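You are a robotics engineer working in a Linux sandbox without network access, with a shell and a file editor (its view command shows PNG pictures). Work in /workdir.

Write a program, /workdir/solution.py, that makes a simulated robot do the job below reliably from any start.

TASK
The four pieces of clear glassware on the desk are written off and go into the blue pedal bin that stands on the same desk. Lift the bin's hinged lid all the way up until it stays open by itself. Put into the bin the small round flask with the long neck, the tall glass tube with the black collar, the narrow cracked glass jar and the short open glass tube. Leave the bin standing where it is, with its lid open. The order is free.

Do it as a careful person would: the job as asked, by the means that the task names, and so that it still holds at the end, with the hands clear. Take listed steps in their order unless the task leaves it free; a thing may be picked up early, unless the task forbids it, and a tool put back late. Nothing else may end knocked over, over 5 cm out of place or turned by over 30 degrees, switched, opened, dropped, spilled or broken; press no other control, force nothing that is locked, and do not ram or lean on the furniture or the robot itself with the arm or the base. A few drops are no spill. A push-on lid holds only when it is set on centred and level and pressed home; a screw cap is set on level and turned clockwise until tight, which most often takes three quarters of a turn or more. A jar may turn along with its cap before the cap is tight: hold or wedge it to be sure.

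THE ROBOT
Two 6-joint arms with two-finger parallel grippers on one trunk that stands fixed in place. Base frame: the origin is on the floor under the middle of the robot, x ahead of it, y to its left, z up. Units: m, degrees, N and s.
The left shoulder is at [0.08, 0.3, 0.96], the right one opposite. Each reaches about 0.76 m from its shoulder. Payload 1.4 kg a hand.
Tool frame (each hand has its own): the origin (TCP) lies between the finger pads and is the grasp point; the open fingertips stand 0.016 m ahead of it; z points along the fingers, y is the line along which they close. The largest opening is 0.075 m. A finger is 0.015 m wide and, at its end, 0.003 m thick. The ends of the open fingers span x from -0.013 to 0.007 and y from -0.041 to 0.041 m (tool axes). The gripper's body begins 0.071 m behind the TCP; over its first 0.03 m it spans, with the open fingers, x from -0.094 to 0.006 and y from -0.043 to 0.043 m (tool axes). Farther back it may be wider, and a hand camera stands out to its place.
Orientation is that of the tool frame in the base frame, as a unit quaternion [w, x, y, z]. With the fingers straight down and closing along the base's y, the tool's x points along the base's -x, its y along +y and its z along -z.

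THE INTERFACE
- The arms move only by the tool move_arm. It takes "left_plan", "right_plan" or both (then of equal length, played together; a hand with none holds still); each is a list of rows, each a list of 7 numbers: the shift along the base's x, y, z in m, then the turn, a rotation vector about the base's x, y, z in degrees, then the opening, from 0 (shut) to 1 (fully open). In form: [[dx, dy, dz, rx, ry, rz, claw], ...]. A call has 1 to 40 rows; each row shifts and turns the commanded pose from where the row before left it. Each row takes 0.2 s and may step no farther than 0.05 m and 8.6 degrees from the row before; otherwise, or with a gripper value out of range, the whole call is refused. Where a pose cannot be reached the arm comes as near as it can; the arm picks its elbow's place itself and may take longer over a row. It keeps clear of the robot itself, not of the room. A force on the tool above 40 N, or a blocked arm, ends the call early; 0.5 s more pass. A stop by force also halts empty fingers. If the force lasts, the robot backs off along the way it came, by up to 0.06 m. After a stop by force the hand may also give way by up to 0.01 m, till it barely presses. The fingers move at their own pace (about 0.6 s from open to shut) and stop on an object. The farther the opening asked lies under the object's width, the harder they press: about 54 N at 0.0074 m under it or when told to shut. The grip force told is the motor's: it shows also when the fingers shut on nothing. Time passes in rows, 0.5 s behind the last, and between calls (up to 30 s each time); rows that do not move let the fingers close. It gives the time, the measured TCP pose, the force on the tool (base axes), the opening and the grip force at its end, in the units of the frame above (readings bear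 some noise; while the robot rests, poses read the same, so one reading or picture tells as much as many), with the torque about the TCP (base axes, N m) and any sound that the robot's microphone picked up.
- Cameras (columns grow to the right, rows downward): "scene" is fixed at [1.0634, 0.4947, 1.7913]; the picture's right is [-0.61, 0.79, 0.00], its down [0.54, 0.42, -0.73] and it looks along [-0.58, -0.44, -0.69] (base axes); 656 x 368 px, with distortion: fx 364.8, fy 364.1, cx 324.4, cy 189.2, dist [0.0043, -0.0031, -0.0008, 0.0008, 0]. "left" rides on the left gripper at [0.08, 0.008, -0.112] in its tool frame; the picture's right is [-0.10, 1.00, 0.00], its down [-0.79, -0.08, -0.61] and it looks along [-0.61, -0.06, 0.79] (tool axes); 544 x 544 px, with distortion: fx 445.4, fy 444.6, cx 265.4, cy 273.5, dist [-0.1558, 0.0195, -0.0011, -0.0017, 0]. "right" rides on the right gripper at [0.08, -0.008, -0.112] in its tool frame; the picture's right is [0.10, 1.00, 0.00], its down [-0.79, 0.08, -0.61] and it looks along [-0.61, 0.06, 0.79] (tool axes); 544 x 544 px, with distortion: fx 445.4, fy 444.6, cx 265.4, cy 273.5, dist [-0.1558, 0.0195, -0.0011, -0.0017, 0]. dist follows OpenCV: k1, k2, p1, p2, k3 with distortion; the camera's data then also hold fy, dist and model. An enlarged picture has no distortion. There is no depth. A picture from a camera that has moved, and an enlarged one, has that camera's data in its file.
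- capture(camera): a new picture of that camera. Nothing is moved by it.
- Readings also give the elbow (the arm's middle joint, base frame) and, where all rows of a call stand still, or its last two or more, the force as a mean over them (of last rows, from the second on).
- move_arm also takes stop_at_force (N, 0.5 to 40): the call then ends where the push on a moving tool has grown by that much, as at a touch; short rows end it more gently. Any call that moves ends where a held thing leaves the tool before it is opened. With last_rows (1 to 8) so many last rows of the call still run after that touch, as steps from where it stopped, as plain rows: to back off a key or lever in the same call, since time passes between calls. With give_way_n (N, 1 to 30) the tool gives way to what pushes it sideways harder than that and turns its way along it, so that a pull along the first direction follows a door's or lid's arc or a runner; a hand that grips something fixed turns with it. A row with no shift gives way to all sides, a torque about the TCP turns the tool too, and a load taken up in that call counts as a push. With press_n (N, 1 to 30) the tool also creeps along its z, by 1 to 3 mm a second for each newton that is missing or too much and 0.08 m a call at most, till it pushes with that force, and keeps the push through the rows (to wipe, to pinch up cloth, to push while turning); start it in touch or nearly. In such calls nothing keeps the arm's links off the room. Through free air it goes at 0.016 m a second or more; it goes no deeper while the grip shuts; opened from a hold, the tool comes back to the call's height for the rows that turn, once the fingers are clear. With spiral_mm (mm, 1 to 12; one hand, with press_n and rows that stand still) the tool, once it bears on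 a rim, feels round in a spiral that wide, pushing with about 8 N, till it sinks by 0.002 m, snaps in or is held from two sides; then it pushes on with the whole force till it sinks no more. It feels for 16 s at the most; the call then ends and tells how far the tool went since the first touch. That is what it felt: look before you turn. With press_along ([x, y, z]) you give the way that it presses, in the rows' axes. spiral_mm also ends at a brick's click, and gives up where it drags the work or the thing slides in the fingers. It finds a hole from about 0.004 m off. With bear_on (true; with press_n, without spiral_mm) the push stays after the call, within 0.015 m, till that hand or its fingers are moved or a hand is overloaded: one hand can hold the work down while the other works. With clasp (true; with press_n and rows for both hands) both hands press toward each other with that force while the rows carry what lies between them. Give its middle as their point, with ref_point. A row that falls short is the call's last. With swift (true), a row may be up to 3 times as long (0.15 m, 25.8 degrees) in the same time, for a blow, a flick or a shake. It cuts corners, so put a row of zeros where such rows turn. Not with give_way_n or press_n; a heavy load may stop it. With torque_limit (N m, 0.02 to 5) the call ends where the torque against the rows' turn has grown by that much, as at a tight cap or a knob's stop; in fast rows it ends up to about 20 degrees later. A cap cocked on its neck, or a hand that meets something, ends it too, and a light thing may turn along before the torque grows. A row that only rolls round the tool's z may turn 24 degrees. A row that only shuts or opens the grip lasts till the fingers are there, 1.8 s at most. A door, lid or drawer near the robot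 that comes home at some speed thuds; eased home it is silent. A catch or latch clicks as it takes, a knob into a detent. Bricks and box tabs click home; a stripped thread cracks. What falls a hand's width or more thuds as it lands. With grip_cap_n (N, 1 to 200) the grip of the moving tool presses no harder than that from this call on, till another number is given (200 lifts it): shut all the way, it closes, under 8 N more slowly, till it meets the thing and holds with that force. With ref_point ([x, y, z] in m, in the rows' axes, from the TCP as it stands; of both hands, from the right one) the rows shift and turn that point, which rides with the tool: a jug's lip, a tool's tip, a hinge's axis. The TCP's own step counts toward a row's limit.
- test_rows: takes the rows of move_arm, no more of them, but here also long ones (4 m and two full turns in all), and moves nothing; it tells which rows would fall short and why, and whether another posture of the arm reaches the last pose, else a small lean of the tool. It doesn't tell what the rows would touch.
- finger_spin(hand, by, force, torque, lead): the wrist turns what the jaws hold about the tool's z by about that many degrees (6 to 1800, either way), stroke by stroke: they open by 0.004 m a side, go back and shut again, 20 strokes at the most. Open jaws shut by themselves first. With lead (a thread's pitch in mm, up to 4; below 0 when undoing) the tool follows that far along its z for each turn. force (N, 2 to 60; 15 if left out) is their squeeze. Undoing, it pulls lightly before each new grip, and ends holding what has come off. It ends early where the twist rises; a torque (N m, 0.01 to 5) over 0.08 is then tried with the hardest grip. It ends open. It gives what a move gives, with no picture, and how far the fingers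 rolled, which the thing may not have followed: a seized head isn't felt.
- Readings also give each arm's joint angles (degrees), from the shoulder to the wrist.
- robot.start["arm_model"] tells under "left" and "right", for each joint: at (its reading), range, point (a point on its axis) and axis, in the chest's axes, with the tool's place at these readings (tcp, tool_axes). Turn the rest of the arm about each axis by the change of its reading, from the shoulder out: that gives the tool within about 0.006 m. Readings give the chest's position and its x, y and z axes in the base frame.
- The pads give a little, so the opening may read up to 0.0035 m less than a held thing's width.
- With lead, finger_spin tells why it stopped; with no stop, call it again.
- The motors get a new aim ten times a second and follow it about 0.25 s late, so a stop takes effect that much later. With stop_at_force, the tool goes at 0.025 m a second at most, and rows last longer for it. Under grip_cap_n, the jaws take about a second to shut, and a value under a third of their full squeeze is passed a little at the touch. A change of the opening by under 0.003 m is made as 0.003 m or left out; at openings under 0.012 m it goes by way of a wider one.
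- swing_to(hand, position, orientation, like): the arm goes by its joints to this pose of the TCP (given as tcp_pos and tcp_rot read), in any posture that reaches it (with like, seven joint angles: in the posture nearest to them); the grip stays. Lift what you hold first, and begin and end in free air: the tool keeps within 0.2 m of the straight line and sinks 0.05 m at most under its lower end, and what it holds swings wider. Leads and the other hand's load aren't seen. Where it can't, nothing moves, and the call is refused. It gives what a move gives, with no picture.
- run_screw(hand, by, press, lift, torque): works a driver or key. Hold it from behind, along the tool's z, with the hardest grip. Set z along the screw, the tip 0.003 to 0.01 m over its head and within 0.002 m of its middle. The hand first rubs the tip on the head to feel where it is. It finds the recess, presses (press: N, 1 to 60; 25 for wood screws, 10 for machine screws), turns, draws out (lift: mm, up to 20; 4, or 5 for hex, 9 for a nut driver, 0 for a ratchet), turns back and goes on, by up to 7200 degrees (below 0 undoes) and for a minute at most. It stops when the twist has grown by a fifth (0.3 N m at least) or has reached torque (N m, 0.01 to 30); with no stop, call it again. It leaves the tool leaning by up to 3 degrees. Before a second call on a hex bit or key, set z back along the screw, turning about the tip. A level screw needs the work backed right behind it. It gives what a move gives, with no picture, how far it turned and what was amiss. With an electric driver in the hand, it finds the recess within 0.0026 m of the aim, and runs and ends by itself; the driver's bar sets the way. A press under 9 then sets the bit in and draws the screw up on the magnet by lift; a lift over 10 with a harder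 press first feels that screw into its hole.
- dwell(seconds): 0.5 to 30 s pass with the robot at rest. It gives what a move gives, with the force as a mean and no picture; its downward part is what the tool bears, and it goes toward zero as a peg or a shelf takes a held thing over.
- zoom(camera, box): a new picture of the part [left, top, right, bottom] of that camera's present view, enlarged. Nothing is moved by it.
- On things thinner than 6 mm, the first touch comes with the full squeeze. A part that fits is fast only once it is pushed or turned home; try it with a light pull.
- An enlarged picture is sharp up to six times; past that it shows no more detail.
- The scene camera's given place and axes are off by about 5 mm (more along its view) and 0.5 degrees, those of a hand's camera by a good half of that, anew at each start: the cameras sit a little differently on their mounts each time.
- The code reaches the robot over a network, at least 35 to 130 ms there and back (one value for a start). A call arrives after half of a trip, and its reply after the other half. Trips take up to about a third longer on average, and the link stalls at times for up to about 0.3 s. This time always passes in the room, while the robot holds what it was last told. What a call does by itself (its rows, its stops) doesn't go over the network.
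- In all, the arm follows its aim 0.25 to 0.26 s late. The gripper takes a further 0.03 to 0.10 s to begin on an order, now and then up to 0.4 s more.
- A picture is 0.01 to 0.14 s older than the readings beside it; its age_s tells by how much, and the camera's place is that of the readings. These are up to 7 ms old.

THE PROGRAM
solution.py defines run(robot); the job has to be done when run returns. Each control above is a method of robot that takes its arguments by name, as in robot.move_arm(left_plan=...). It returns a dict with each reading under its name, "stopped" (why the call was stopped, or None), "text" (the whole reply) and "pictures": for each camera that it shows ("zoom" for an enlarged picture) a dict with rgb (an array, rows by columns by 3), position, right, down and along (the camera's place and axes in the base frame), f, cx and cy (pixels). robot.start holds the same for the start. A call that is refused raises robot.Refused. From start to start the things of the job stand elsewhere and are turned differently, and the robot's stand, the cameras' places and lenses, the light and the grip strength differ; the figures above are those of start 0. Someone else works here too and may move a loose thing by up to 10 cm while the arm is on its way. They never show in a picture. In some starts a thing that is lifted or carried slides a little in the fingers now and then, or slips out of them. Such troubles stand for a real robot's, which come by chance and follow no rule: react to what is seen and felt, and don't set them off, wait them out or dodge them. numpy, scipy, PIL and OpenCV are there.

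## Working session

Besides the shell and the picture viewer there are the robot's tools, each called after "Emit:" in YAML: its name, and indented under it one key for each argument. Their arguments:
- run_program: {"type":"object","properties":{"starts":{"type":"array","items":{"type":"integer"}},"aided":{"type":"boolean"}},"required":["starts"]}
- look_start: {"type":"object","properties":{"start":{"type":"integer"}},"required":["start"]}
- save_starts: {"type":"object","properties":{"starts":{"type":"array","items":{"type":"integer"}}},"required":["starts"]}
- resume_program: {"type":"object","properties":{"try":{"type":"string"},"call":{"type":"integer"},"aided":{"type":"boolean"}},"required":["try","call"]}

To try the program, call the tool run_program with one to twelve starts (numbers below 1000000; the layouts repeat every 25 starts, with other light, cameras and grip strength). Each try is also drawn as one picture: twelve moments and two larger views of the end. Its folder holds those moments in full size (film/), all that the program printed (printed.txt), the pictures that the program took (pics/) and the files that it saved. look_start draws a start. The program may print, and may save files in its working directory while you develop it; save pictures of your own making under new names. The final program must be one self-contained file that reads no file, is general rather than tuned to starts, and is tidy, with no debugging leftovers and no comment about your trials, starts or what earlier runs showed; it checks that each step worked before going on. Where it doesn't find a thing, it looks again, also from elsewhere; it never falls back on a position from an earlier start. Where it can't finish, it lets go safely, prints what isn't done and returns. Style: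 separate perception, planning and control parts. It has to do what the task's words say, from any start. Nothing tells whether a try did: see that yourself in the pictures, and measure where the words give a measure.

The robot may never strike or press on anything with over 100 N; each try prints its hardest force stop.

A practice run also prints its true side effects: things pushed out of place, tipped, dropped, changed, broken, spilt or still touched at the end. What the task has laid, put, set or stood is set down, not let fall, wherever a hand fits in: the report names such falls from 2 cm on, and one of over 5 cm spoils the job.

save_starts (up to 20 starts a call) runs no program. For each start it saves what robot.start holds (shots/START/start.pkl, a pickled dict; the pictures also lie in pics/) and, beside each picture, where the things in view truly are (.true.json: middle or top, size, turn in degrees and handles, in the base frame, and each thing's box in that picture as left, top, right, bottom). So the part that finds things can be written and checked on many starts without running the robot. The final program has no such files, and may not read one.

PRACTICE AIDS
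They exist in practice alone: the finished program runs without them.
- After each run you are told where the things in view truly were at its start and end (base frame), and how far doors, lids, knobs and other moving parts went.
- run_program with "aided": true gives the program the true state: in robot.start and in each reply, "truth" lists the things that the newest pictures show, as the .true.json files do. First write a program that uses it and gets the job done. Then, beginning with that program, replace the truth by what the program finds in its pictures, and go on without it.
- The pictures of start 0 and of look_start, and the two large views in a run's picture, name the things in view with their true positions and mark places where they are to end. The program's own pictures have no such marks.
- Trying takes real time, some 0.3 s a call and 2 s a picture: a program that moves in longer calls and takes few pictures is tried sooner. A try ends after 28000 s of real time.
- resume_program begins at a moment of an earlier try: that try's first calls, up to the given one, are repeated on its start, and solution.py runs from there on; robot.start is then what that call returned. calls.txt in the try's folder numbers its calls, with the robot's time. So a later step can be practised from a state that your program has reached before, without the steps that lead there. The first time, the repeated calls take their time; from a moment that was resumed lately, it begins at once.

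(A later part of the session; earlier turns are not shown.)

```bash
cd /workdir && cat mk && wc -l dev/p*.py dev/x.py && cat dev/p0.py
```

```text
#!/bin/bash
cd /workdir; cat dev/p0.py dev/p1.py dev/p1b.py dev/p2.py dev/p3.py dev/p4.py > solution.py; [ "$1" = x ] && cat dev/x.py >> solution.py; python3 -c "import ast;ast.parse(open('solution.py').read())"; wc -l solution.py
  189 dev/p0.py
  506 dev/p1.py
  118 dev/p1b.py
  722 dev/p2.py
  159 dev/p3.py
  318 dev/p4.py
   64 dev/x.py
 2076 total
"""Open the pedal bin's lid and put the four pieces of glassware into the bin.

The file has four parts: shared models, perception, planning and control.
Lengths are in metres and angles in degrees, in the robot's base frame.
"""
from collections import namedtuple
from contextlib import suppress
from dataclasses import dataclass, field, replace

import cv2
import numpy as np
from scipy.ndimage import distance_transform_edt
from scipy.spatial.transform import Rotation, Slerp

# ----------------------------------------------------------------------------
# Shared models
# ----------------------------------------------------------------------------

HANDS = ("left", "right")
UP = np.array([0.0, 0.0, 1.0])
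DESK_Z = 0.73
MAX_OPENING = 0.075

# The bin in its own frame: origin under its middle, hinge towards +y.
BIN_RADIUS = 0.125
BODY_RADIUS = 0.1215
PLINTH_TOP = 0.025
BAND_FOOT = 0.337
MOUTH_RADIUS = 0.114
BIN_HEIGHT = 0.345
BIN_FLOOR = 0.023
HINGE = np.array([0.0, 0.125, 0.349])
LID_RADIUS = 0.126
LID_RINGS = ((0.126, 0.0), (0.124, 0.008), (0.10, 0.02), (0.06, 0.028))     # radius, height
LID_STOP = 94.0
TAB_END = 0.273             # from the hinge to the free edge of the lid's tab

RNG = np.random.default_rng(0)


class Failed(Exception):
    """A step did not work; the message says which."""


class Slipped(Failed):
    """A piece has left the fingers."""

    def __init__(self, piece):
        super().__init__(f"the {piece.kind.name} has slipped out")
        self.piece = piece


@dataclass(frozen=True)
class Kind:
    """A piece of glassware as a solid of revolution."""
    name: str
    profile: tuple          # (height, radius) from the foot to the mouth
    collar: tuple = ()      # heights between which it is black
    mark: float = None      # height of a thin dark line round it

    @property
    def length(self):
        return self.profile[-1][0]

    @property
    def rims(self):
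        """Height and radius of the thick rings at the foot and the mouth."""
        return (0.002, self.radius(0.0) - 0.0014), (self.length - 0.001, self.radius(self.length) - 0.0009)

    def radius(self, height):
        return np.interp(height, *zip(*self.profile))

    def slope(self, height):
        return (self.radius(height + 0.002) - self.radius(height - 0.002)) / 0.004


FLASK = Kind("flask", ((0.0, 0.019), (0.012, 0.029), (0.038, 0.0305), (0.0745, 0.0076), (0.16, 0.0076)),
             mark=0.1153)
TALL_TUBE = Kind("tall tube with the collar", ((0.0, 0.0155), (0.17, 0.0155)), collar=(0.14, 0.165))
JAR = Kind("cracked jar", ((0.0, 0.0174), (0.125, 0.0174)))
SHORT_TUBE = Kind("short tube", ((0.0, 0.0174), (0.11, 0.0174)))
KINDS = (FLASK, TALL_TUBE, JAR, SHORT_TUBE)


@dataclass(frozen=True, eq=False)
class Piece:
    kind: Kind
    foot: np.ndarray
    axis: np.ndarray = field(default_factory=UP.copy)

    def at(self, height):
        return self.foot + np.multiply.outer(height, self.axis)

    @property
    def middle(self):
        return self.at(self.kind.length / 2)

    @property
    def upright(self):
        return self.axis[2] > 0.7

    def moved(self, shift, turn=np.eye(3)):
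        return replace(self, foot=turn @ self.foot + shift, axis=turn @ self.axis)

    def spheres(self):
        """Centres and radii of balls that fill the piece."""
        ends = self.kind.radius([0.0, self.kind.length]) / 2
        heights = np.linspace(ends[0], self.kind.length - ends[1], 9)
        return self.at(heights), self.kind.radius(heights) + 0.001


@dataclass(frozen=True, eq=False)
class Bin:
    foot: np.ndarray
    heading: float = 0.0
    lid: float = 0.0

    @property
    def floor(self):
        return self.foot + BIN_FLOOR * UP

    def to_base(self, local):
        return self.foot + apply(turn_about(2, self.heading), local)

    def to_local(self, points):
        return (points - self.foot) @ turn_about(2, self.heading)


@dataclass(frozen=True, eq=False)
class Contents:
    """What is in the bin, as places (x, y) measured from its middle."""
    glass: tuple = ()       # where glass shows
    bed: tuple = ()         # along the middle of broad pieces
    blocked: tuple = ()     # where a load was held up


def lid_to_bin(points, angle):
    """Lid frame (origin on the hinge, as the bin's when shut) to bin frame."""
    return HINGE + apply(turn_about(0, -np.asarray(angle)), points)


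def norm(vectors):
    return np.sqrt(np.einsum("...i,...i", vectors, vectors))


def unit(vectors):
    return vectors / np.maximum(norm(vectors), 1e-9)[..., None]


def apply(turns, vectors):
    return np.einsum("...ij,...j->...i", turns, vectors)


def stack(*parts):
    return np.stack(np.broadcast_arrays(*parts), axis=-1)


def turn_about(axis, angle):
    """Rotation matrices about the coordinate axis 0, 1 or 2."""
    angle = np.radians(angle)
    i, j = (axis + 1) % 3, (axis + 2) % 3
    turns = np.zeros(np.shape(angle) + (3, 3))
    turns[..., axis, axis] = 1.0
    turns[..., i, i] = turns[..., j, j] = np.cos(angle)
    turns[..., j, i] = np.sin(angle)
    turns[..., i, j] = -np.sin(angle)
    return turns


def minimise(cost, mean, spread, size=160, rounds=14, first=None):
    """Evolution strategy for a cost that takes a batch of parameter rows."""
    mean = np.array(mean, float)
    covariance = np.diag(np.square(spread).astype(float))
    weights = np.log(size // 6 + 0.5) - np.log(np.arange(1, size // 6 + 1))
    weights /= weights.sum()
    best, lowest = mean, np.inf
    for count in [first or size] + [size] * (rounds - 1):
        root = np.linalg.cholesky(covariance + 1e-14 * np.eye(len(mean)))
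        trials = mean + RNG.standard_normal((count, len(mean))) @ root.T
        trials[0] = best
        costs = np.concatenate([cost(trials[i:i + 400]) for i in range(0, count, 400)])
        order = np.argsort(costs)[:len(weights)]
        best, lowest = trials[order[0]], costs[order[0]]
        mean = weights @ trials[order]
        offsets = trials[order] - mean
        covariance = 0.35 * covariance + 0.85 * (offsets.T * weights) @ offsets
    return best, lowest
```

```bash
cd /workdir && cat dev/p1.py
```

```text
# ----------------------------------------------------------------------------
# Perception: pictures and outlines
# ----------------------------------------------------------------------------

COLOUR_MIX = np.array([[1 / 3, -0.45, -1.0], [1 / 3, 1.0, 0.0], [1 / 3, -0.55, 1.0]]) / [0.15, 0.03, 0.08]
PROFILE_TAPS = np.array([-2.0, -1.1, -0.5, 0.0, 0.5, 1.1, 2.0])


class View:
    """A picture with its camera, and the colour channels that outlines are sought in."""

    def __init__(self, picture):
        self.rgb = np.asarray(picture["rgb"], np.float32)
        self.place = np.array(picture["position"], float)
        self.axes = Rotation.from_matrix(
            np.column_stack([picture[key] for key in ("right", "down", "along")])).as_matrix()
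        self.focal = np.array([picture["f"], picture.get("fy") or picture["f"]])
        self.centre = np.array([picture["cx"], picture["cy"]])
        self.distortion = np.zeros(5) if picture.get("dist") is None else picture["dist"]
        self.hidden = np.zeros(self.rgb.shape[:2], np.uint8)
        self.channels = {}

    def move(self, shift, turn=np.eye(3)):
        self.place, self.axes = turn @ self.place + shift, turn @ self.axes

    def project(self, points):
        local = (points - self.place) @ self.axes
        depth = np.maximum(local[..., 2], 0.01)
        x, y = (np.clip(local[..., i] / depth, -1.3, 1.3) for i in (0, 1))
        k1, k2, p1, p2, k3 = self.distortion
        r = x * x + y * y
        gain = 1 + r * (k1 + r * (k2 + r * k3)) + 2 * p1 * y + 2 * p2 * x
        return stack(x * gain + p2 * r, y * gain + p1 * r) * self.focal + self.centre

    def pixel_size(self, points):
        return norm(points - self.place) / self.focal[0]

    def shows(self, points):
        return np.isfinite(self.sample("shade", 1, points))

    def hide(self, centres, radii):
        """Ignore the part of the picture that the hull of these balls covers."""
        circle = ring(12)[:, :2] @ self.axes[:, :2].T
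        pixels = self.project(centres[:, None] + (radii[:, None, None] + 0.002) * circle)
        cv2.fillConvexPoly(self.hidden, cv2.convexHull(pixels.reshape(-1, 2).astype(np.int32)), 1)

    def channel(self, name, blur):
        """`blue` marks the bin and `shade` what is dark; `colour` is brightness, greenness and blueness."""
        blur = max(round(2 * blur) / 2, 0.8)
        if (name, blur) not in self.channels:
            smooth = cv2.GaussianBlur(self.rgb, (0, 0), blur)
            pixels = self.rgb[:int(0.74 * len(smooth)):4, ::4].reshape(-1, 3)
            if name == "blue":
                white = np.median(pixels[pixels[:, 0] >= np.percentile(pixels[:, 0], 85)], axis=0)
                image = smooth @ ([-0.5, -0.5, 1.0] / (white + 1))
            elif name == "shade":
                image = -np.log(smooth.max(2) + 8)
            else:
                usual = np.percentile(np.log(pixels + 8) @ COLOUR_MIX, [80, 50, 50], axis=0).diagonal()
                image = np.log(smooth + 8) @ COLOUR_MIX - usual
            image[self.hidden > 0] = np.nan
            self.channels[name, blur] = image.astype(np.float32)
        return self.channels[name, blur]

    def read(self, name, blur, pixels):
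        """Channel values at these places in the picture; NaN where they are out of sight."""
        image, places = self.channel(name, blur), pixels.astype(np.float32)
        values = cv2.remap(image, places.reshape(-1, places.shape[-2], 2), None, cv2.INTER_LINEAR,
                           borderMode=cv2.BORDER_CONSTANT, borderValue=(np.nan,) * 3)
        return values.reshape(places.shape[:-1] + image.shape[2:])

    def sample(self, name, blur, points):
        return self.read(name, blur, self.project(points))

    def profiles(self, width, points, across):
        """The colour on lines, and its changes over twice `width` pixels to either side of them."""
        middles = self.project(points)
        reach = width * unit(self.project(points + 0.001 * across) - middles)
        taps = [self.read("colour", 0.3 * width, middles + tap * reach) for tap in PROFILE_TAPS]
        features = np.concatenate([taps[3] / 4, *np.diff(taps, axis=0)], -1)
        return features / np.sqrt(1 + np.abs(features))

    def step(self, name, width, points, inward):
        """Rise of a channel across edges, over `width` pixels to either side."""
        reach = width * self.pixel_size(points)[..., None] * inward
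        return (self.sample(name, 0.6 * width, points + reach)
                - self.sample(name, 0.6 * width, points - reach))

    def nearest_step(self, name, least, points, inward):
        """Where a channel rises most near these edge points; NaN where it rises by under `least`."""
        offsets = np.linspace(-6, 6, 49)[:, None] * self.pixel_size(points)
        line = points + offsets[..., None] * inward
        rise = self.step(name, 1.2, line, inward)
        peak = np.nan_to_num(rise).argmax(0)
        sound = (rise.max(0) > least) & (peak > 0) & (peak < len(line) - 1)
        return np.where(sound[:, None], line[peak, np.arange(len(points))], np.nan)

    def ridge(self, name, width, points, across):
        """How far a channel stands out along lines, above both of their sides."""
        reach = width * self.pixel_size(points)[..., None] * across
        on, left, right = (self.sample(name, 0.4 * width, points + s * reach) for s in (0, -1, 1))
        return on - np.maximum(left, right)


def ring(count):
    angles = np.linspace(0, 2 * np.pi, count, endpoint=False)
    return stack(np.cos(angles), np.sin(angles), 0.0)


def facing(eye, foot, axis):
    """Unit vectors across an axis, towards and beside the eye; the eye's distance and height."""
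    height = np.einsum("...i,...i", eye - foot, axis)[..., None]
    toward = eye - foot - height * axis
    distance = norm(toward)[..., None]
    return toward / distance, np.cross(axis, toward / distance), distance, height


def silhouette(eye, foot, axis, heights, radii, slopes=0.0):
    """Points on both flanks of a solid of revolution, with their inward directions."""
    toward, beside, distance, level = facing(eye, foot, axis)
    cosine = np.clip((radii + slopes * (level - heights)) / distance, -1, 1)[..., None]
    toward, beside, foot, axis = (v[..., None, :] for v in (toward, beside, foot, axis))
    outward = np.stack([cosine * toward + s * np.sqrt(1 - cosine ** 2) * beside for s in (-1, 1)])
    points = foot + heights[:, None] * axis + radii[:, None] * outward
    inward = unit(np.multiply(slopes, np.ones_like(radii))[:, None] * axis - outward)
    return np.concatenate(points, -2), np.concatenate(inward, -2)


def arc(eye, foot, axis, height, radius, angles):
    """Points on a circle about an axis (angle 0 is nearest the eye), with directions across it."""
    toward, beside, _, _ = facing(eye, foot, axis)
    cosine, sine = np.cos(angles)[:, None], np.sin(angles)[:, None]
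    toward, beside = toward[..., None, :], beside[..., None, :]
    points = (foot + height * axis)[..., None, :] + radius * (cosine * toward + sine * beside)
    return points, unit(np.cross(points - eye, cosine * beside - sine * toward))


def backing(rise, full):
    """How well measured rises bear out an outline, from -1 to 1; 0 where nothing is seen."""
    return np.nan_to_num(np.clip(rise / full, -1, 1))


# ----------------------------------------------------------------------------
# Perception: glassware
# ----------------------------------------------------------------------------

# A small classifier for colour profiles across a line. Each row is one unit, in hundredths: its
# weights for the profile, its bias, and its votes for a glass flank and for a glass rim.
GLASS_UNITS = np.array([
    [ 126,  -32, -174,    3,   -5,  -21,   -7,  -14, -115,   15,  -24,  -96,
      -26,   -4,   45,   -2,  -18,  106,    9,    5,   83,  144,   21, -297],
    [  25, -106,  -46,  203,    9,   29,  -37,  -33,   -6,  -13,  -42,   19,
       20,  -39,   -7,   19,  -42,  -15,    6,  -39,  -20,   65, -226,   -4],
    [  10,  -31,  -28,   92,   26,    6,   -1,   26,   58, -203,   16,   83,
       13,   15,   49,   30,  -10,  -16,    9,  -13,   10,    7,  223,  -43],
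    [ -25,  320,  110,  -11,   30,    5,  -12,   27,  -12,   -7,   30,  -50,
        6,   44,   27,   36,   17,   27,   26,   -1,    9,  -54, -215, -233],
    [-155, -101,  -59,  -15,    6,  -39,  -72,   21,  -22, -159,   18,  -15,
       66,   31,   65,   44,   23,   74,    3,    5,   19, -132, -302,  -60],
    [ -42,   -7,  -16,  -56,   12,  -20,  -36,   13,  -62, -160,   41, -110,
      149,   16,   73,   50,   34,  111,   36,   21,   47,   -7,  234,  114],
    [  71,   83,  -43,   19,  -17,   71,   25,   21,   96,  -31,   31,  102,
       30,   30,  -40,  -16,   31,  -30,  -18,   41,  -18,   39,  -45,  191],
    [  37, -264,  -81,   20,   -6,   -4,   17,   32,   40,   39,   97,   77,
       37,   71,   68,   38,   56,   42,  -11,   14,  -31,  109,  184, -235],
    [ -43,   51,   -7,  -66,  -24,   -2,  146,  -25,   33,  370,  -43,   68,
     -110,   -3,   10,    1,   -3,   -1,   -8,   -5,    7,   -7,  370,  111],
    [  28,   76,   53,   34,   -4,  -52,   38,   -9, -130,   50,   14, -115,
      -58,   16,  124,  -23,    5,  143,  -14,    8,   96,  -15,    4,  260],
    [  26, -170,  -59, -132,  -32,   -6,  175,  -17,   46,  251,   -9,   46,
      -33,  -36,    6,    5,   11,   35,    4,    4,    7,  132, -337,  -86],
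    [ 136,  -19,  -67,   -2,   78,   35,    0,   88,   37,   22,  123,   86,
      -39,  -28,  -54,   32,  -59,  -31,   17,  -62,  -29,  128,   -8,  267],
], np.float32) / 100
GLASS_BIAS = (-0.46, -0.75)
FLANK, RIM = 0, 1


def glass_backing(view, part, width, points, inward):
    """How well the picture bears out a glass flank or rim at these points; 0 where nothing is seen."""
    active = np.maximum(view.profiles(width, points, inward) @ GLASS_UNITS[:, :-3].T + GLASS_UNITS[:, -3], 0)
    return np.nan_to_num(np.tanh((active @ GLASS_UNITS[:, part - 2] + GLASS_BIAS[part]) / 2) + 0.3)


def glass_outline(eye, kind, foot, axis, heights):
    """Points on the clear flanks and on both rims of such pieces, with directions into the glass."""
    angles = np.linspace(0.1, 2 * np.pi + 0.1, max(14, len(heights)), endpoint=False)
    rims = []
    for rim, inward in zip(kind.rims, (axis, -axis)):
        points, across = arc(eye, foot, axis, *rim, angles)
        rims.append((points, across * np.sign((across * inward[..., None, :]).sum(-1, keepdims=True))))
    heights = heights[np.searchsorted(kind.collar, heights) != 1]
    return (silhouette(eye, foot, axis, heights, kind.radius(heights), kind.slope(heights)),
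            [np.concatenate(parts, -2) for parts in zip(*rims)])


def paint_backing(view, kind, foot, axis, width):
    """The near edges of a piece's black collar, or its dark line."""
    def near_side(height, spread):
        return arc(view.place, foot, axis, height, kind.radius(height) + 0.0003, np.linspace(-spread, spread, 11))

    if kind.collar:
        (lower, down), upper = (near_side(height, 1.2) for height in kind.collar)
        return (backing(view.step("shade", width, lower, -down), 0.5)
                + backing(view.step("shade", width, *upper), 0.5)).mean(-1) / 2
    if kind.mark:
        full = 0.00035 / (width * view.pixel_size(foot).mean())
        return backing(view.ridge("shade", 1.3 * width, *near_side(kind.mark, 1.2)), full).clip(0).mean(-1)
    return 0.0


def glass_score(view, kind, foot, axis, width, heights=None):
    """Agreement of the picture with such pieces, by their flanks, rims and paint."""
    heights = np.linspace(0.06, 0.97, 10) * kind.length if heights is None else heights
    flanks, rims = glass_outline(view.place, kind, foot, axis, heights)
    return (0.5 * glass_backing(view, FLANK, width, *flanks).mean(-1)
            + 0.5 * glass_backing(view, RIM, width, *rims).mean(-1)
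            + 0.25 * paint_backing(view, kind, foot, axis, width))


def fit_piece(view, guess, shifts, tilts, pivot):
    """The piece near `guess` that fits the picture best, and its score for the part in sight.

    The rows of `shifts` and `tilts` are the doubts about its place and about its axis, which
    turns round the height `pivot`.
    """
    kind, pixel = guess.kind, view.pixel_size(guess.at(pivot))

    def poses(p):
        axis = unit(guess.axis + p[..., len(shifts):] @ tilts)
        return guess.at(pivot) + p[..., :len(shifts)] @ shifts - pivot * axis, axis

    def search(score, start, scatter):
        steps, _ = minimise(lambda z: 0.015 * np.square(start + z @ scatter).sum(1)
                            - score(*poses(start + z @ scatter)),
                            0 * start, np.ones(len(start)), size=60, rounds=9, first=700)
        return start + steps @ scatter

    def scatter(along, across):
        """The doubt that is left along and across the line of sight."""
        sight = unit(guess.at(pivot) - view.place)
        moves = np.vstack([np.hstack([shifts / along, np.cross(shifts, sight) / across, 0 * shifts]),
                           np.hstack([0 * tilts, 0 * tilts, np.cross(tilts, sight) / (15 * across)])])
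        return np.linalg.cholesky(np.linalg.inv(np.eye(len(moves)) + moves @ moves.T)).T

    best = search(lambda *pose: glass_score(view, kind, *pose, max(0.003 / pixel, 2.0)),
                  np.zeros(len(shifts) + len(tilts)), scatter(1.0, 1.0))
    heights = np.linspace(0.04, 0.97, 36) * kind.length
    in_sight = view.shows(Piece(kind, *poses(best)).at(heights))
    if in_sight.sum() < 6:
        return guess, 0.0
    heights, width = np.linspace(*heights[in_sight][[0, -1]], 28), max(0.0011 / pixel, 1.5)
    for doubts in ((0.008, 0.002), (0.005, 0.0004)):
        best = search(lambda *pose: glass_score(view, kind, *pose, width, heights), best, scatter(*doubts))
    score = glass_score(view, kind, *poses(best[None]), width, heights)[0]
    return Piece(kind, *poses(best)), score / (0.5 + 0.25 * in_sight[[0, -1]].sum())


def fit_resting(view, guess, spread, tilt):
    """Fit a piece on the desk; `spread` is the doubt along x, y and z, `tilt` that of its axis."""
    tilts = np.radians(tilt) * np.linalg.svd(guess.axis[None])[2][1:]
    return fit_piece(view, guess, np.diag(spread), tilts, 0.7 * guess.kind.length)


def fit_held(view, guess, tcp, axes):
    """Fit a piece between a tool's pads, where it can slide along itself and swing."""
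    across, normal = np.cross(guess.axis, axes[:, 1]), axes[:, 1]
    return fit_piece(view, guess, np.array([0.008 * guess.axis, 0.003 * across, 0.0008 * normal]),
                     np.array([0.06 * across, 0.015 * normal]), (tcp - guess.foot) @ guess.axis)


def resting_poses(kind, places, lying):
    """Feet and axes of pieces that stand, or lie in any direction, at these places."""
    if not lying:
        return places, np.broadcast_to(UP, places.shape)
    belly, radius = max(kind.profile, key=lambda ring: ring[1])
    droop = np.arcsin((radius - kind.radius(kind.length)) / (kind.length - belly))
    axes = np.cos(droop) * ring(36) - np.sin(droop) * UP
    feet = places[:, None] + radius * UP - belly * axes - (kind.length / 2 - belly) * axes * [1, 1, 0]
    return feet.reshape(-1, 3), np.tile(axes, (len(places), 1))


def find_pieces(view, kinds, low, high, bin_, lying=False):
    """Scored candidates for pieces on the desk between the corners `low` and `high`."""
    pitch = 0.008 if lying else 0.005
    x, y = np.meshgrid(np.arange(low[0], high[0], pitch), np.arange(low[1], high[1], pitch))
    places = stack(x.ravel(), y.ravel(), bin_.foot[2])
    places = places[view.shows(places + 0.03 * UP) & (norm(places - bin_.foot) > BIN_RADIUS)]
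    found = []
    for kind in kinds if len(places) else ():
        feet, axes = resting_poses(kind, places, lying)
        width = 0.8 * pitch / view.pixel_size(places.mean(0))
        scores = np.concatenate([glass_score(view, kind, feet[i:i + 4000], axes[i:i + 4000], width)
                                 for i in range(0, len(feet), 4000)])
        for _ in range(4 if lying else 3):
            guess = Piece(kind, feet[scores.argmax()], axes[scores.argmax()])
            if scores.max() > 0.2:
                found.append(fit_resting(view, guess, (pitch, pitch, 0.003), 5.0 if lying else 0.5))
            scores[norm(feet - guess.foot) < 0.025] = -1.0
    return found


def distinct(candidates, least):
    """The best-scored pieces, no two of one kind or in one place."""
    chosen = {}
    for piece, score in sorted(candidates, key=lambda pair: -pair[1]):
        if score >= least and piece.kind not in chosen and all(
                norm(piece.middle - other.middle) > 0.04 for other in chosen.values()):
            chosen[piece.kind] = piece
    return chosen


# ----------------------------------------------------------------------------
# Perception: the bin
# ----------------------------------------------------------------------------

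def body_outline(eye, foot, axis):
    """The edges of the bin's blue body (flanks, band, plinth), with directions into the blue."""
    heights = np.linspace(0.04, BAND_FOOT - 0.01, 20)
    angles = np.linspace(-0.85, 0.85, 20) * np.arccos(BODY_RADIUS / facing(eye, foot, axis)[2].min())
    flanks = silhouette(eye, foot, axis, heights, np.full(len(heights), BODY_RADIUS))
    band, down = arc(eye, foot, axis, BAND_FOOT, BODY_RADIUS + 0.0005, angles)
    plinth, under = arc(eye, foot, axis, PLINTH_TOP, BODY_RADIUS + 0.0005, angles)
    return np.concatenate([flanks[0], band, plinth], -2), np.concatenate([flanks[1], down, -under], -2)


def body_score(view, foot, axis, width, full=0.15):
    """Agreement of the picture with the bin's body: blue flanks, and dark rings at both ends."""
    points, inward = body_outline(view.place, foot, axis)
    edges = backing(view.step("blue", width, points, inward), full)
    edges[..., 40:] *= view.step("shade", width, points[..., 40:, :], inward[..., 40:, :]) < 0.2
    return edges.mean(-1)


def mouth_outline(eye, foot, axis):
    """The inner edge of the open bin's rim as seen from above, with directions into the dark."""
    spokes = unit(np.cross(axis[..., None, :], ring(90)))
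    points = (foot + BIN_HEIGHT * axis)[..., None, :] + MOUTH_RADIUS * spokes
    return points, unit(np.cross(np.cross(axis[..., None, :], spokes), points - eye))


def mouth_score(view, foot, axis, width):
    return backing(view.step("shade", width, *mouth_outline(view.place, foot, axis)), 0.6).mean(-1)


Edge = namedtuple("Edge", "outline score channel least_rise")
BODY_EDGE = Edge(body_outline, body_score, "blue", 0.05)
MOUTH_EDGE = Edge(mouth_outline, mouth_score, "shade", 0.25)


def fit_bin_foot(view, desk):
    """Where the bin stands on the desk, and the score of that fit."""
    x, y = np.meshgrid(np.arange(0.45, 0.9, 0.005), np.arange(-0.6, 0.6, 0.005))
    feet = stack(x.ravel(), y.ravel(), desk)
    feet = feet[norm((feet - view.place)[:, :2]) > 0.3]
    wall = arc(view.place, feet, UP, 0.3, BODY_RADIUS, np.linspace(-1, 1, 7))[0]
    feet = feet[np.argsort(-backing(view.sample("blue", 2.0, wall), 0.25).mean(1))[:3000]]
    best, cost = minimise(lambda p: -body_score(view, stack(*p.T, desk), UP, 1.2, full=0.3),
                          feet[body_score(view, feet, UP, 1.6).argmax(), :2], [0.003, 0.003],
                          size=48, rounds=8)
    return np.array([*best, desk]), -cost


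def lid_score(view, foot, headings, angles, width):
    """Agreement of the picture with the lid's blue outline and the black tab, pedal and hinge."""
    def placed(local):
        return foot + apply(turn_about(2, headings), local)

    shell = np.vstack([radius * ring(32) + [0.0, -BIN_RADIUS, height] for radius, height in LID_RINGS])
    lid, compass = placed(lid_to_bin(shell, angles)), ring(24)[:, :2]
    edge = np.take_along_axis(lid, (view.project(lid) @ compass.T).argmax(1)[..., None], 1)
    score = backing(view.step("blue", width, edge, -compass @ view.axes[:, :2].T), 0.3).mean(1)
    across = np.array([-0.06, -0.03, -0.015, 0.0, 0.015, 0.03, 0.06])
    for black_part in (lid_to_bin(stack(across, 0.01 - TAB_END, 0.005), angles),
                       stack(across, -0.155, 0.035),
                       stack(across, np.sqrt(0.127 ** 2 - across ** 2), BAND_FOOT - 0.008)):
        shade = view.sample("shade", 1.0, placed(black_part))
        contrast = shade[:, 1:-1] - np.maximum(shade[:, :1], shade[:, -1:])
        score += 0.12 * np.maximum(backing(contrast, 0.6).mean(1), 0)
    return score


def fit_lid(views, bin_):
    """The bin with the heading and lid angle that the pictures show, and the score of that fit."""
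    def cost(p, reach):
        scores = [lid_score(view, bin_.foot, p[:, :1], p[:, 1:], reach / view.pixel_size(bin_.foot + HINGE))
                  for view in views]
        return 0.003 * np.abs(p[:, 0] - bin_.heading) - sum(scores)

    headings, angles = np.meshgrid(bin_.heading + np.arange(-40, 41, 5), np.arange(0, 100, 2.5))
    grid = stack(headings.ravel(), angles.ravel())
    best, value = minimise(lambda p: cost(p, 0.004), grid[cost(grid, 0.008).argmin()], [3, 2],
                           size=48, rounds=8)
    return replace(bin_, heading=best[0], lid=float(np.clip(best[1], 0, LID_STOP))), -value


def see_contents(view, bin_):
    """Where glass shows, pale against the dark floor, in a view from over the open bin."""
    pitch = 0.004
    cells = stack(*np.meshgrid(*2 * [pitch * np.arange(-29, 30)]), 0.016)
    grey = np.where(norm(cells) < MOUTH_RADIUS - 0.006, view.sample("shade", 1.5, bin_.floor + cells), np.nan)
    if np.isfinite(grey).sum() < 800:
        raise Failed("the camera does not show the bin's floor")
    dark = np.nanpercentile(grey, 30)
    glass = (np.nan_to_num(grey) > 1.5 * dark + 7).astype(np.uint8)
    glass = cv2.morphologyEx(glass, cv2.MORPH_CLOSE, np.ones((3, 3), np.uint8))
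    depth = pitch * distance_transform_edt(glass)
    return Contents(tuple(cells[depth > 0, :2]), tuple(cells[depth > 0.0125, :2]))


# The outline of an open finger as its hand's camera sees it, in millimetres: the far edge of
# the pad as (x, z), and the outer edge of the front face as (y from the pad, z).
PAD_EDGE = np.array([(-4.6, 15), (-9.2, 10), (-17.3, 1), (-24.9, -11), (-32.6, -24), (-42.3, -37)])
OUTER_EDGE = np.array([(3.4, 15), (4.5, 9), (5.8, 2), (7.3, -8), (10.9, -18), (14.9, -27), (19.8, -39)])


def mount_error(view, tcp, axes, opening):
    """How far a hand camera sits from its stated place (tool axes), from where its fingers show."""
    points, inward = [], []
    for side in (-1, 1):
        pad = stack(PAD_EDGE[:, 0], 0.0, PAD_EDGE[:, 1]), side
        outer = stack(5.0, side * OUTER_EDGE[:, 0], OUTER_EDGE[:, 1]), -side
        for corners, sign in (pad, outer):
            corners = corners / 1000 + [0.0, side * opening / 2 - 0.0005, 0.0]
            across = unit(np.cross(corners[1:] - CAMERA_PLACE, np.diff(corners, axis=0)))
            across *= sign * np.sign(across[:, 1:2])
            points += [corners[:-1] + share * np.diff(corners, axis=0) for share in (0.25, 0.75)]
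            inward += [across, across]
    points, inward = np.vstack(points), np.vstack(inward) @ axes.T

    def score(errors, width):
        edges = tcp + (points - errors[:, None]) @ axes.T
        return backing(view.step("shade", width, edges, inward), 1.5).mean(1)

    best = np.zeros(3)
    for width, spread in ((5.0, 0.003), (1.5, 0.001)):
        best, _ = minimise(lambda errors: 200 * np.square(errors).sum(1) - score(errors, width),
                           best, np.full(3, spread), size=60, rounds=10, first=400)
    return best


def reading_error(hand, q, offsets):
    """Shift and turn that take the tool's pose as read at `q` to its true pose."""
    (read, read_axes), (tcp, axes) = tool_pose(hand, q), tool_pose(hand, q + offsets)
    turn = axes @ read_axes.T
    return tcp - turn @ read, turn


class Calibration:
    """Kalman filter for the offsets of both arms' joint readings and for the bin's foot."""
    JOINT_DOUBT = (0.7, 0.6, 0.8, 2.0, 1.5, 3.0)
    DRIFT = 0.25                # of each offset from one posture to the next
    FOOT = np.arange(12, 15)

    def __init__(self):
        self.mean = np.append(np.zeros(14), DESK_Z)
        self.covariance = np.diag(np.square(2 * self.JOINT_DOUBT + (0.0, 0.0, 0.002)))

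    @staticmethod
    def joints_of(hand):
        return 6 * HANDS.index(hand) + np.arange(6)

    @property
    def foot(self):
        return self.mean[self.FOOT]

    def offsets(self, hand):
        return self.mean[self.joints_of(hand)]

    def place_bin(self, foot, doubt):
        self.mean[self.FOOT] = foot
        self.covariance[self.FOOT[:2], self.FOOT[:2]] += doubt ** 2

    def observe(self, view, hand, q, edge):
        """Take in a hand camera's uncorrected view of an edge of the bin; False if it does not show."""
        used = np.concatenate([self.joints_of(hand), self.FOOT])
        self.covariance[used[:6], used[:6]] += self.DRIFT ** 2
        prior, doubt = self.mean[used], self.covariance[np.ix_(used, used)]

        def bin_as_read(states):
            shift, turn = reading_error(hand, q, states[..., :6])
            back = np.swapaxes(turn, -1, -2)
            return apply(back, states[..., 6:] - shift), back[..., 2]

        root = np.linalg.cholesky(doubt + np.diag(np.square([0.3] * 6 + [0.003] * 3)))
        best, spread = np.zeros(9), 1.0
        for width in (7.0, 3.0):
            best, _ = minimise(lambda z: 0.006 * np.square(z).sum(1)
                               - edge.score(view, *bin_as_read(prior + z @ root.T), width),
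                               best, np.full(9, spread), size=90, rounds=12, first=600)
            spread = 0.25
        state, nudges = prior + root @ best, np.diag(0.01 * np.sqrt(np.diag(doubt)))
        for _ in range(3):
            points, inward = edge.outline(view.place, *bin_as_read(np.vstack([state, state + nudges])))
            seen = view.nearest_step(edge.channel, edge.least_rise, points[0], inward[0])
            misses = np.einsum("...i,...i", seen - points, inward) / view.pixel_size(points)
            found = np.abs(misses[0]) < 4
            slopes = ((misses[0] - misses[1:]) / np.diag(nudges)[:, None]).T[found]
            noise = np.diag(9 + 9 * misses[0, found] ** 2)
            gain = self.covariance[:, used] @ slopes.T @ np.linalg.inv(slopes @ doubt @ slopes.T + noise)
            mean = self.mean + gain @ (misses[0, found] + slopes @ (state - prior))
            state = mean[used]
        if (np.abs(misses[0]) < 2).sum() < max(15, 0.5 * view.shows(points[0]).sum()):
            return False
        self.mean, self.covariance = mean, self.covariance - gain @ slopes @ self.covariance[used]
        return True
```

```bash
cd /workdir && cat dev/p1b.py dev/p3.py
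```

```text
# ----------------------------------------------------------------------------
# Perception: the robot's cameras
# ----------------------------------------------------------------------------

def read_pose(reading, hand):
    w, x, y, z = reading[hand + "_tcp_rot"]
    return np.array(reading[hand + "_tcp_pos"]), Rotation.from_quat([x, y, z, w]).as_matrix()


class Eyes:
    """Takes pictures, and keeps the estimate of the bin and of the cameras' errors."""

    def __init__(self, robot):
        self.robot = robot
        start = robot.start
        self.mounts = {hand: mount_error(View(start["pictures"][hand]), *read_pose(start, hand),
                                         start[hand + "_opening"]) for hand in HANDS}
        self.calibration = Calibration()
        self.scene = None           # the latest picture of the scene camera
        self.scene_foot = None      # the bin's foot as that camera places it
        self.heading = self.lid = 0.0

    @property
    def bin(self):
        return Bin(self.calibration.foot, self.heading, self.lid)

    def take(self, camera):
        return View(self.robot.capture(camera=camera)["pictures"][camera])

    def watch_bin(self, other_views=()):
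        """Follow the bin and its lid in the scene camera; gives how far the bin has moved."""
        view = self.take("scene")
        foot, score = fit_bin_foot(view, DESK_Z)
        if score < 0.15:
            raise Failed("the scene camera does not show the bin")
        moved = 0.0 if self.scene_foot is None else norm(foot - self.scene_foot)
        if self.scene_foot is None:
            self.calibration.place_bin(foot, 0.012)
            self.scene_foot = foot
        elif moved > 0.0025:
            self.calibration.place_bin(self.bin.foot + foot - self.scene_foot, 0.001 + 0.05 * moved)
            self.scene_foot = foot
        view.move(self.bin.foot - foot)
        self.scene = view
        seen, score = fit_lid([view, *other_views], self.bin)
        if score > 0.2:
            self.heading, self.lid = seen.heading, seen.lid
        return moved

    def raw_view(self, arm):
        """The hand camera's picture, placed by the arm's readings, with an empty hand masked out."""
        view, (tcp, axes) = self.take(arm.hand), read_pose(arm.reading, arm.hand)
        view.move(axes @ self.mounts[arm.hand])
        balls = arm.body.tool_balls()[:2 * len(FINGER_BALLS)]
        for finger in () if arm.load else (balls[0::2], balls[1::2]):
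            view.hide(tcp + finger[:, :3] @ axes.T, finger[:, 3] - 0.002)
        view.hidden[int(0.76 * len(view.hidden)):] = 1
        return view

    def corrected(self, view, arm):
        view.move(*reading_error(arm.hand, arm.read_joints, self.calibration.offsets(arm.hand)))
        return view

    def hand_view(self, arm):
        return self.corrected(self.raw_view(arm), arm)

    def sight_bin(self, arm, edge=BODY_EDGE):
        """Refine the calibration from this hand's view of the bin; gives the view, or None."""
        view = self.raw_view(arm)
        if self.calibration.observe(view, arm.hand, arm.read_joints, edge):
            return self.corrected(view, arm)
        return None

    def contents(self, arm):
        """What this hand's camera shows in the bin, with the calibration refined by the mouth's edge."""
        view = self.raw_view(arm)
        self.calibration.observe(view, arm.hand, arm.read_joints, MOUTH_EDGE)
        return see_contents(self.corrected(view, arm), self.bin)

    @staticmethod
    def resting_piece(view, piece, spread):
        """The piece as this view shows it near its expected place; None if it is not there."""
        seen, score = fit_resting(view, piece, spread, 1.2 if piece.upright else 6.0)
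        return seen if score > 0.2 else None

    def held_piece(self, arm):
        """How the hand's piece sits now, in the tool frame; None if the picture does not tell."""
        view, (tcp, axes) = self.hand_view(arm), arm.pose
        piece, fits = arm.load.moved(tcp, axes), []
        outward = piece.axis * np.sign((piece.middle - tcp) @ piece.axis)
        for slid in (0.0, 0.012, 0.024, 0.036, -0.012):
            fits.append(fit_held(view, piece.moved(slid * outward), tcp, axes))
            if fits[-1][1] > 0.5:
                break
        seen, score = max(fits, key=lambda fit: fit[1])
        return held(seen, tcp, axes) if score > 0.36 else None

    def scan(self, kinds, lying=False):
        """Candidates for these pieces from enlarged scene pictures of the desk round the bin."""
        found = []
        for y in (-0.48, -0.24, 0.0, 0.24):
            low, high = self.bin.foot + [-0.15, y - 0.01, 0.0], self.bin.foot + [0.25, y + 0.25, 0.0]
            view = self.overview(low - 0.03 * UP, high + 0.17 * UP)
            found += find_pieces(view, kinds, low, high, self.bin, lying)
        return found

    def overview(self, low, high):
        """The scene camera's picture, enlarged round the box between two corners."""
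        corners = stack(*np.meshgrid(*zip(low, high))).reshape(-1, 3)
        pixels = np.clip(self.scene.project(corners), 0, self.scene.rgb.shape[1::-1])
        box = [int(edge) for edge in (*pixels.min(0), *pixels.max(0))]
        if min(box[2] - box[0], box[3] - box[1]) < 20:
            return self.scene
        view = View(self.robot.zoom(camera="scene", box=box)["pictures"]["zoom"])
        view.move(self.bin.foot - self.scene_foot)
        return view


# ----------------------------------------------------------------------------
# Control: one arm
# ----------------------------------------------------------------------------

FREE_STEP, CARRY_STEP, NEAR_STEP, TOUCH_STEP = 0.044, 0.034, 0.018, 0.009       # metres a row
GRIP_FORCE = 30.0


class Arm:
    """Moves one arm through true postures, making up for its readings' errors and its friction."""

    def __init__(self, robot, hand, calibration):
        self.robot, self.hand, self.calibration = robot, hand, calibration
        self.reading = robot.start
        self.claw = min(self.opening / MAX_OPENING, 1.0)
        self.load = None
        self.trail = []             # postures passed since the last planned move through free air
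        # By how much each joint trails its command: friction either way, and sag.
        self.friction, self.sag = np.array([0.23, 0.52, 0.5, 0.45, 0.27, 0.3]), np.zeros(6)
        self.rest()

    def rest(self):
        """Take the pose that is read as the one commanded and wanted."""
        self.command = read_pose(self.reading, self.hand)
        self.goal = self.joints

    @property
    def read_joints(self):
        swing, shoulder, _, elbow, bend, side, roll = self.reading[self.hand + "_joint angles"]
        mirror = -1 if self.hand == "left" else 1
        return np.array([mirror * swing, shoulder, elbow, bend, mirror * (side - 90), mirror * roll])

    @property
    def joints(self):
        return self.read_joints + self.calibration.offsets(self.hand)

    @property
    def pose(self):
        return tool_pose(self.hand, self.joints)

    @property
    def lag(self):
        return joints_for(self.hand, *self.command) - self.read_joints - self.sag

    @property
    def miss(self):
        """From where the tool was last sent to where it has got."""
        return self.pose[0] - tool_pose(self.hand, self.goal)[0]

    @property
    def opening(self):
        return self.reading[self.hand + "_opening"]

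    @property
    def body(self):
        return Body(self.hand, self.opening, self.load)

    def send(self, rows, **options):
        for first in range(0, len(rows), 40):
            plan = [[*map(float, row), float(self.claw)] for row in rows[first:first + 40]]
            try:
                self.reading = self.robot.move_arm(**{self.hand + "_plan": plan}, **options)
            except self.robot.Refused as refusal:
                raise Failed(f"a move of the {self.hand} arm was refused: {refusal}") from refusal
            stopped = self.reading["stopped"]
            if stopped:
                self.rest()
            if self.load and ("left the tool" in (stopped or "") or self.opening < self.load.kind.radius(1.0)):
                piece, self.load = self.load.moved(*self.pose), None
                raise Slipped(piece)
            if stopped:
                raise Failed(f"the {self.hand} arm stopped: {stopped}")

    def run_through(self, aims, step):
        """Command these joint readings one after the other at `step` a row, easing in and out."""
        places, turns = tool_pose(self.hand, aims)
        places = np.vstack([self.command[0], places])
        turns = Rotation.from_matrix(np.concatenate([self.command[1][None], turns]))
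        swings = (turns[1:] * turns[:-1].inv()).as_rotvec(degrees=True)
        rows = np.maximum(norm(np.diff(places, axis=0)) / step, norm(swings) / (190 * step))
        progress = np.concatenate([[0], np.cumsum(rows + 1e-6)])
        count = int(progress[-1]) + 3
        pace = np.minimum(np.minimum(np.arange(count), np.arange(count)[::-1]) + 1, 3)
        marks = np.concatenate([[0], np.cumsum(pace) / pace.sum()]) * progress[-1]
        places = np.column_stack([np.interp(marks, progress, column) for column in places.T])
        turns = Slerp(progress, turns)(np.minimum(marks, progress[-1]))
        self.command = places[-1], turns[-1].as_matrix()
        self.send(np.hstack([np.diff(places, axis=0),
                             (turns[1:] * turns[:-1].inv()).as_rotvec(degrees=True)]))

    def follow(self, path, step):
        """Pass through these postures, leading each joint by what it trails in its direction."""
        self.trail += [self.joints, *path[:-1]]
        leads = [self.lag]
        for move in np.diff(path, axis=0, prepend=[self.joints]):
            leads.append(np.clip(leads[-1] + 3 * move, -self.friction, self.friction))
        self.goal = path[-1]
        self.run_through(path - self.calibration.offsets(self.hand) + leads[1:] + self.sag, step)
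        if norm(self.miss) < 0.01:
            surplus = 0.2 * np.clip(self.lag - leads[-1], -0.5, 0.5)
            self.sag = self.sag + surplus
            self.friction = np.clip(self.friction + surplus * leads[-1] / self.friction, 0.1, 1.2)

    def travel(self, world, goal):
        """Go to a posture by a planned path."""
        if np.abs(goal - self.joints).max() < 2.0:
            return
        try:
            self.follow(plan_path(world, self.body, self.joints, goal)[1:], CARRY_STEP if self.load else FREE_STEP)
        finally:
            self.trail = []
        if norm(self.miss) > 0.03:
            raise Failed(f"the {self.hand} arm did not arrive")

    def slide(self, tcp, axes=None, step=NEAR_STEP):
        """Go straight to a pose."""
        start, turn = self.pose
        turns = Rotation.from_matrix([turn, turn if axes is None else axes])
        share = np.linspace(0, 1, int(norm(tcp - start) / 0.008) + 2)[1:]
        self.follow(joints_for(self.hand, start + np.outer(share, tcp - start),
                               Slerp([0, 1], turns)(share).as_matrix()), step)

    def retrace(self):
        """Back out to where the last planned move ended."""
        if self.trail:
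            self.follow(np.array(self.trail[::-1]), NEAR_STEP)
            self.trail = []

    def height_over(self, floor):
        return lowest_point(self.body, self.joints)[1] - floor

    def lower(self, path, floor):
        """Take the load down this path and on to the floor, or till something holds the hand up."""
        try:
            for first in range(0, len(path), 3):
                self.follow(path[first:first + 3], TOUCH_STEP)
                if self.miss[2] > 0.013:
                    return
            tcp, axes = tool_pose(self.hand, self.goal)
            for sunk in (0.005, 0.01, 0.015, 0.02):
                if self.height_over(floor) > -0.002 and self.miss[2] < 0.008:
                    self.follow(joints_for(self.hand, tcp[None] - sunk * UP, axes), TOUCH_STEP)
        except Failed:
            if self.load is None:
                raise

    def let_go(self):
        """Take the push off the load and open the fingers a little."""
        if norm(self.miss) > 0.005:
            self.follow(self.joints[None], TOUCH_STEP)
        width, self.load = self.opening, None
        self.set_opening(width + 0.006, rows=2)
        self.set_opening(width + 0.024, rows=2)

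    def set_opening(self, opening, rows=6):
        self.claw = float(np.clip(opening / MAX_OPENING, 0, 1))
        self.send(np.zeros((rows, 6)), grip_cap_n=GRIP_FORCE)
```

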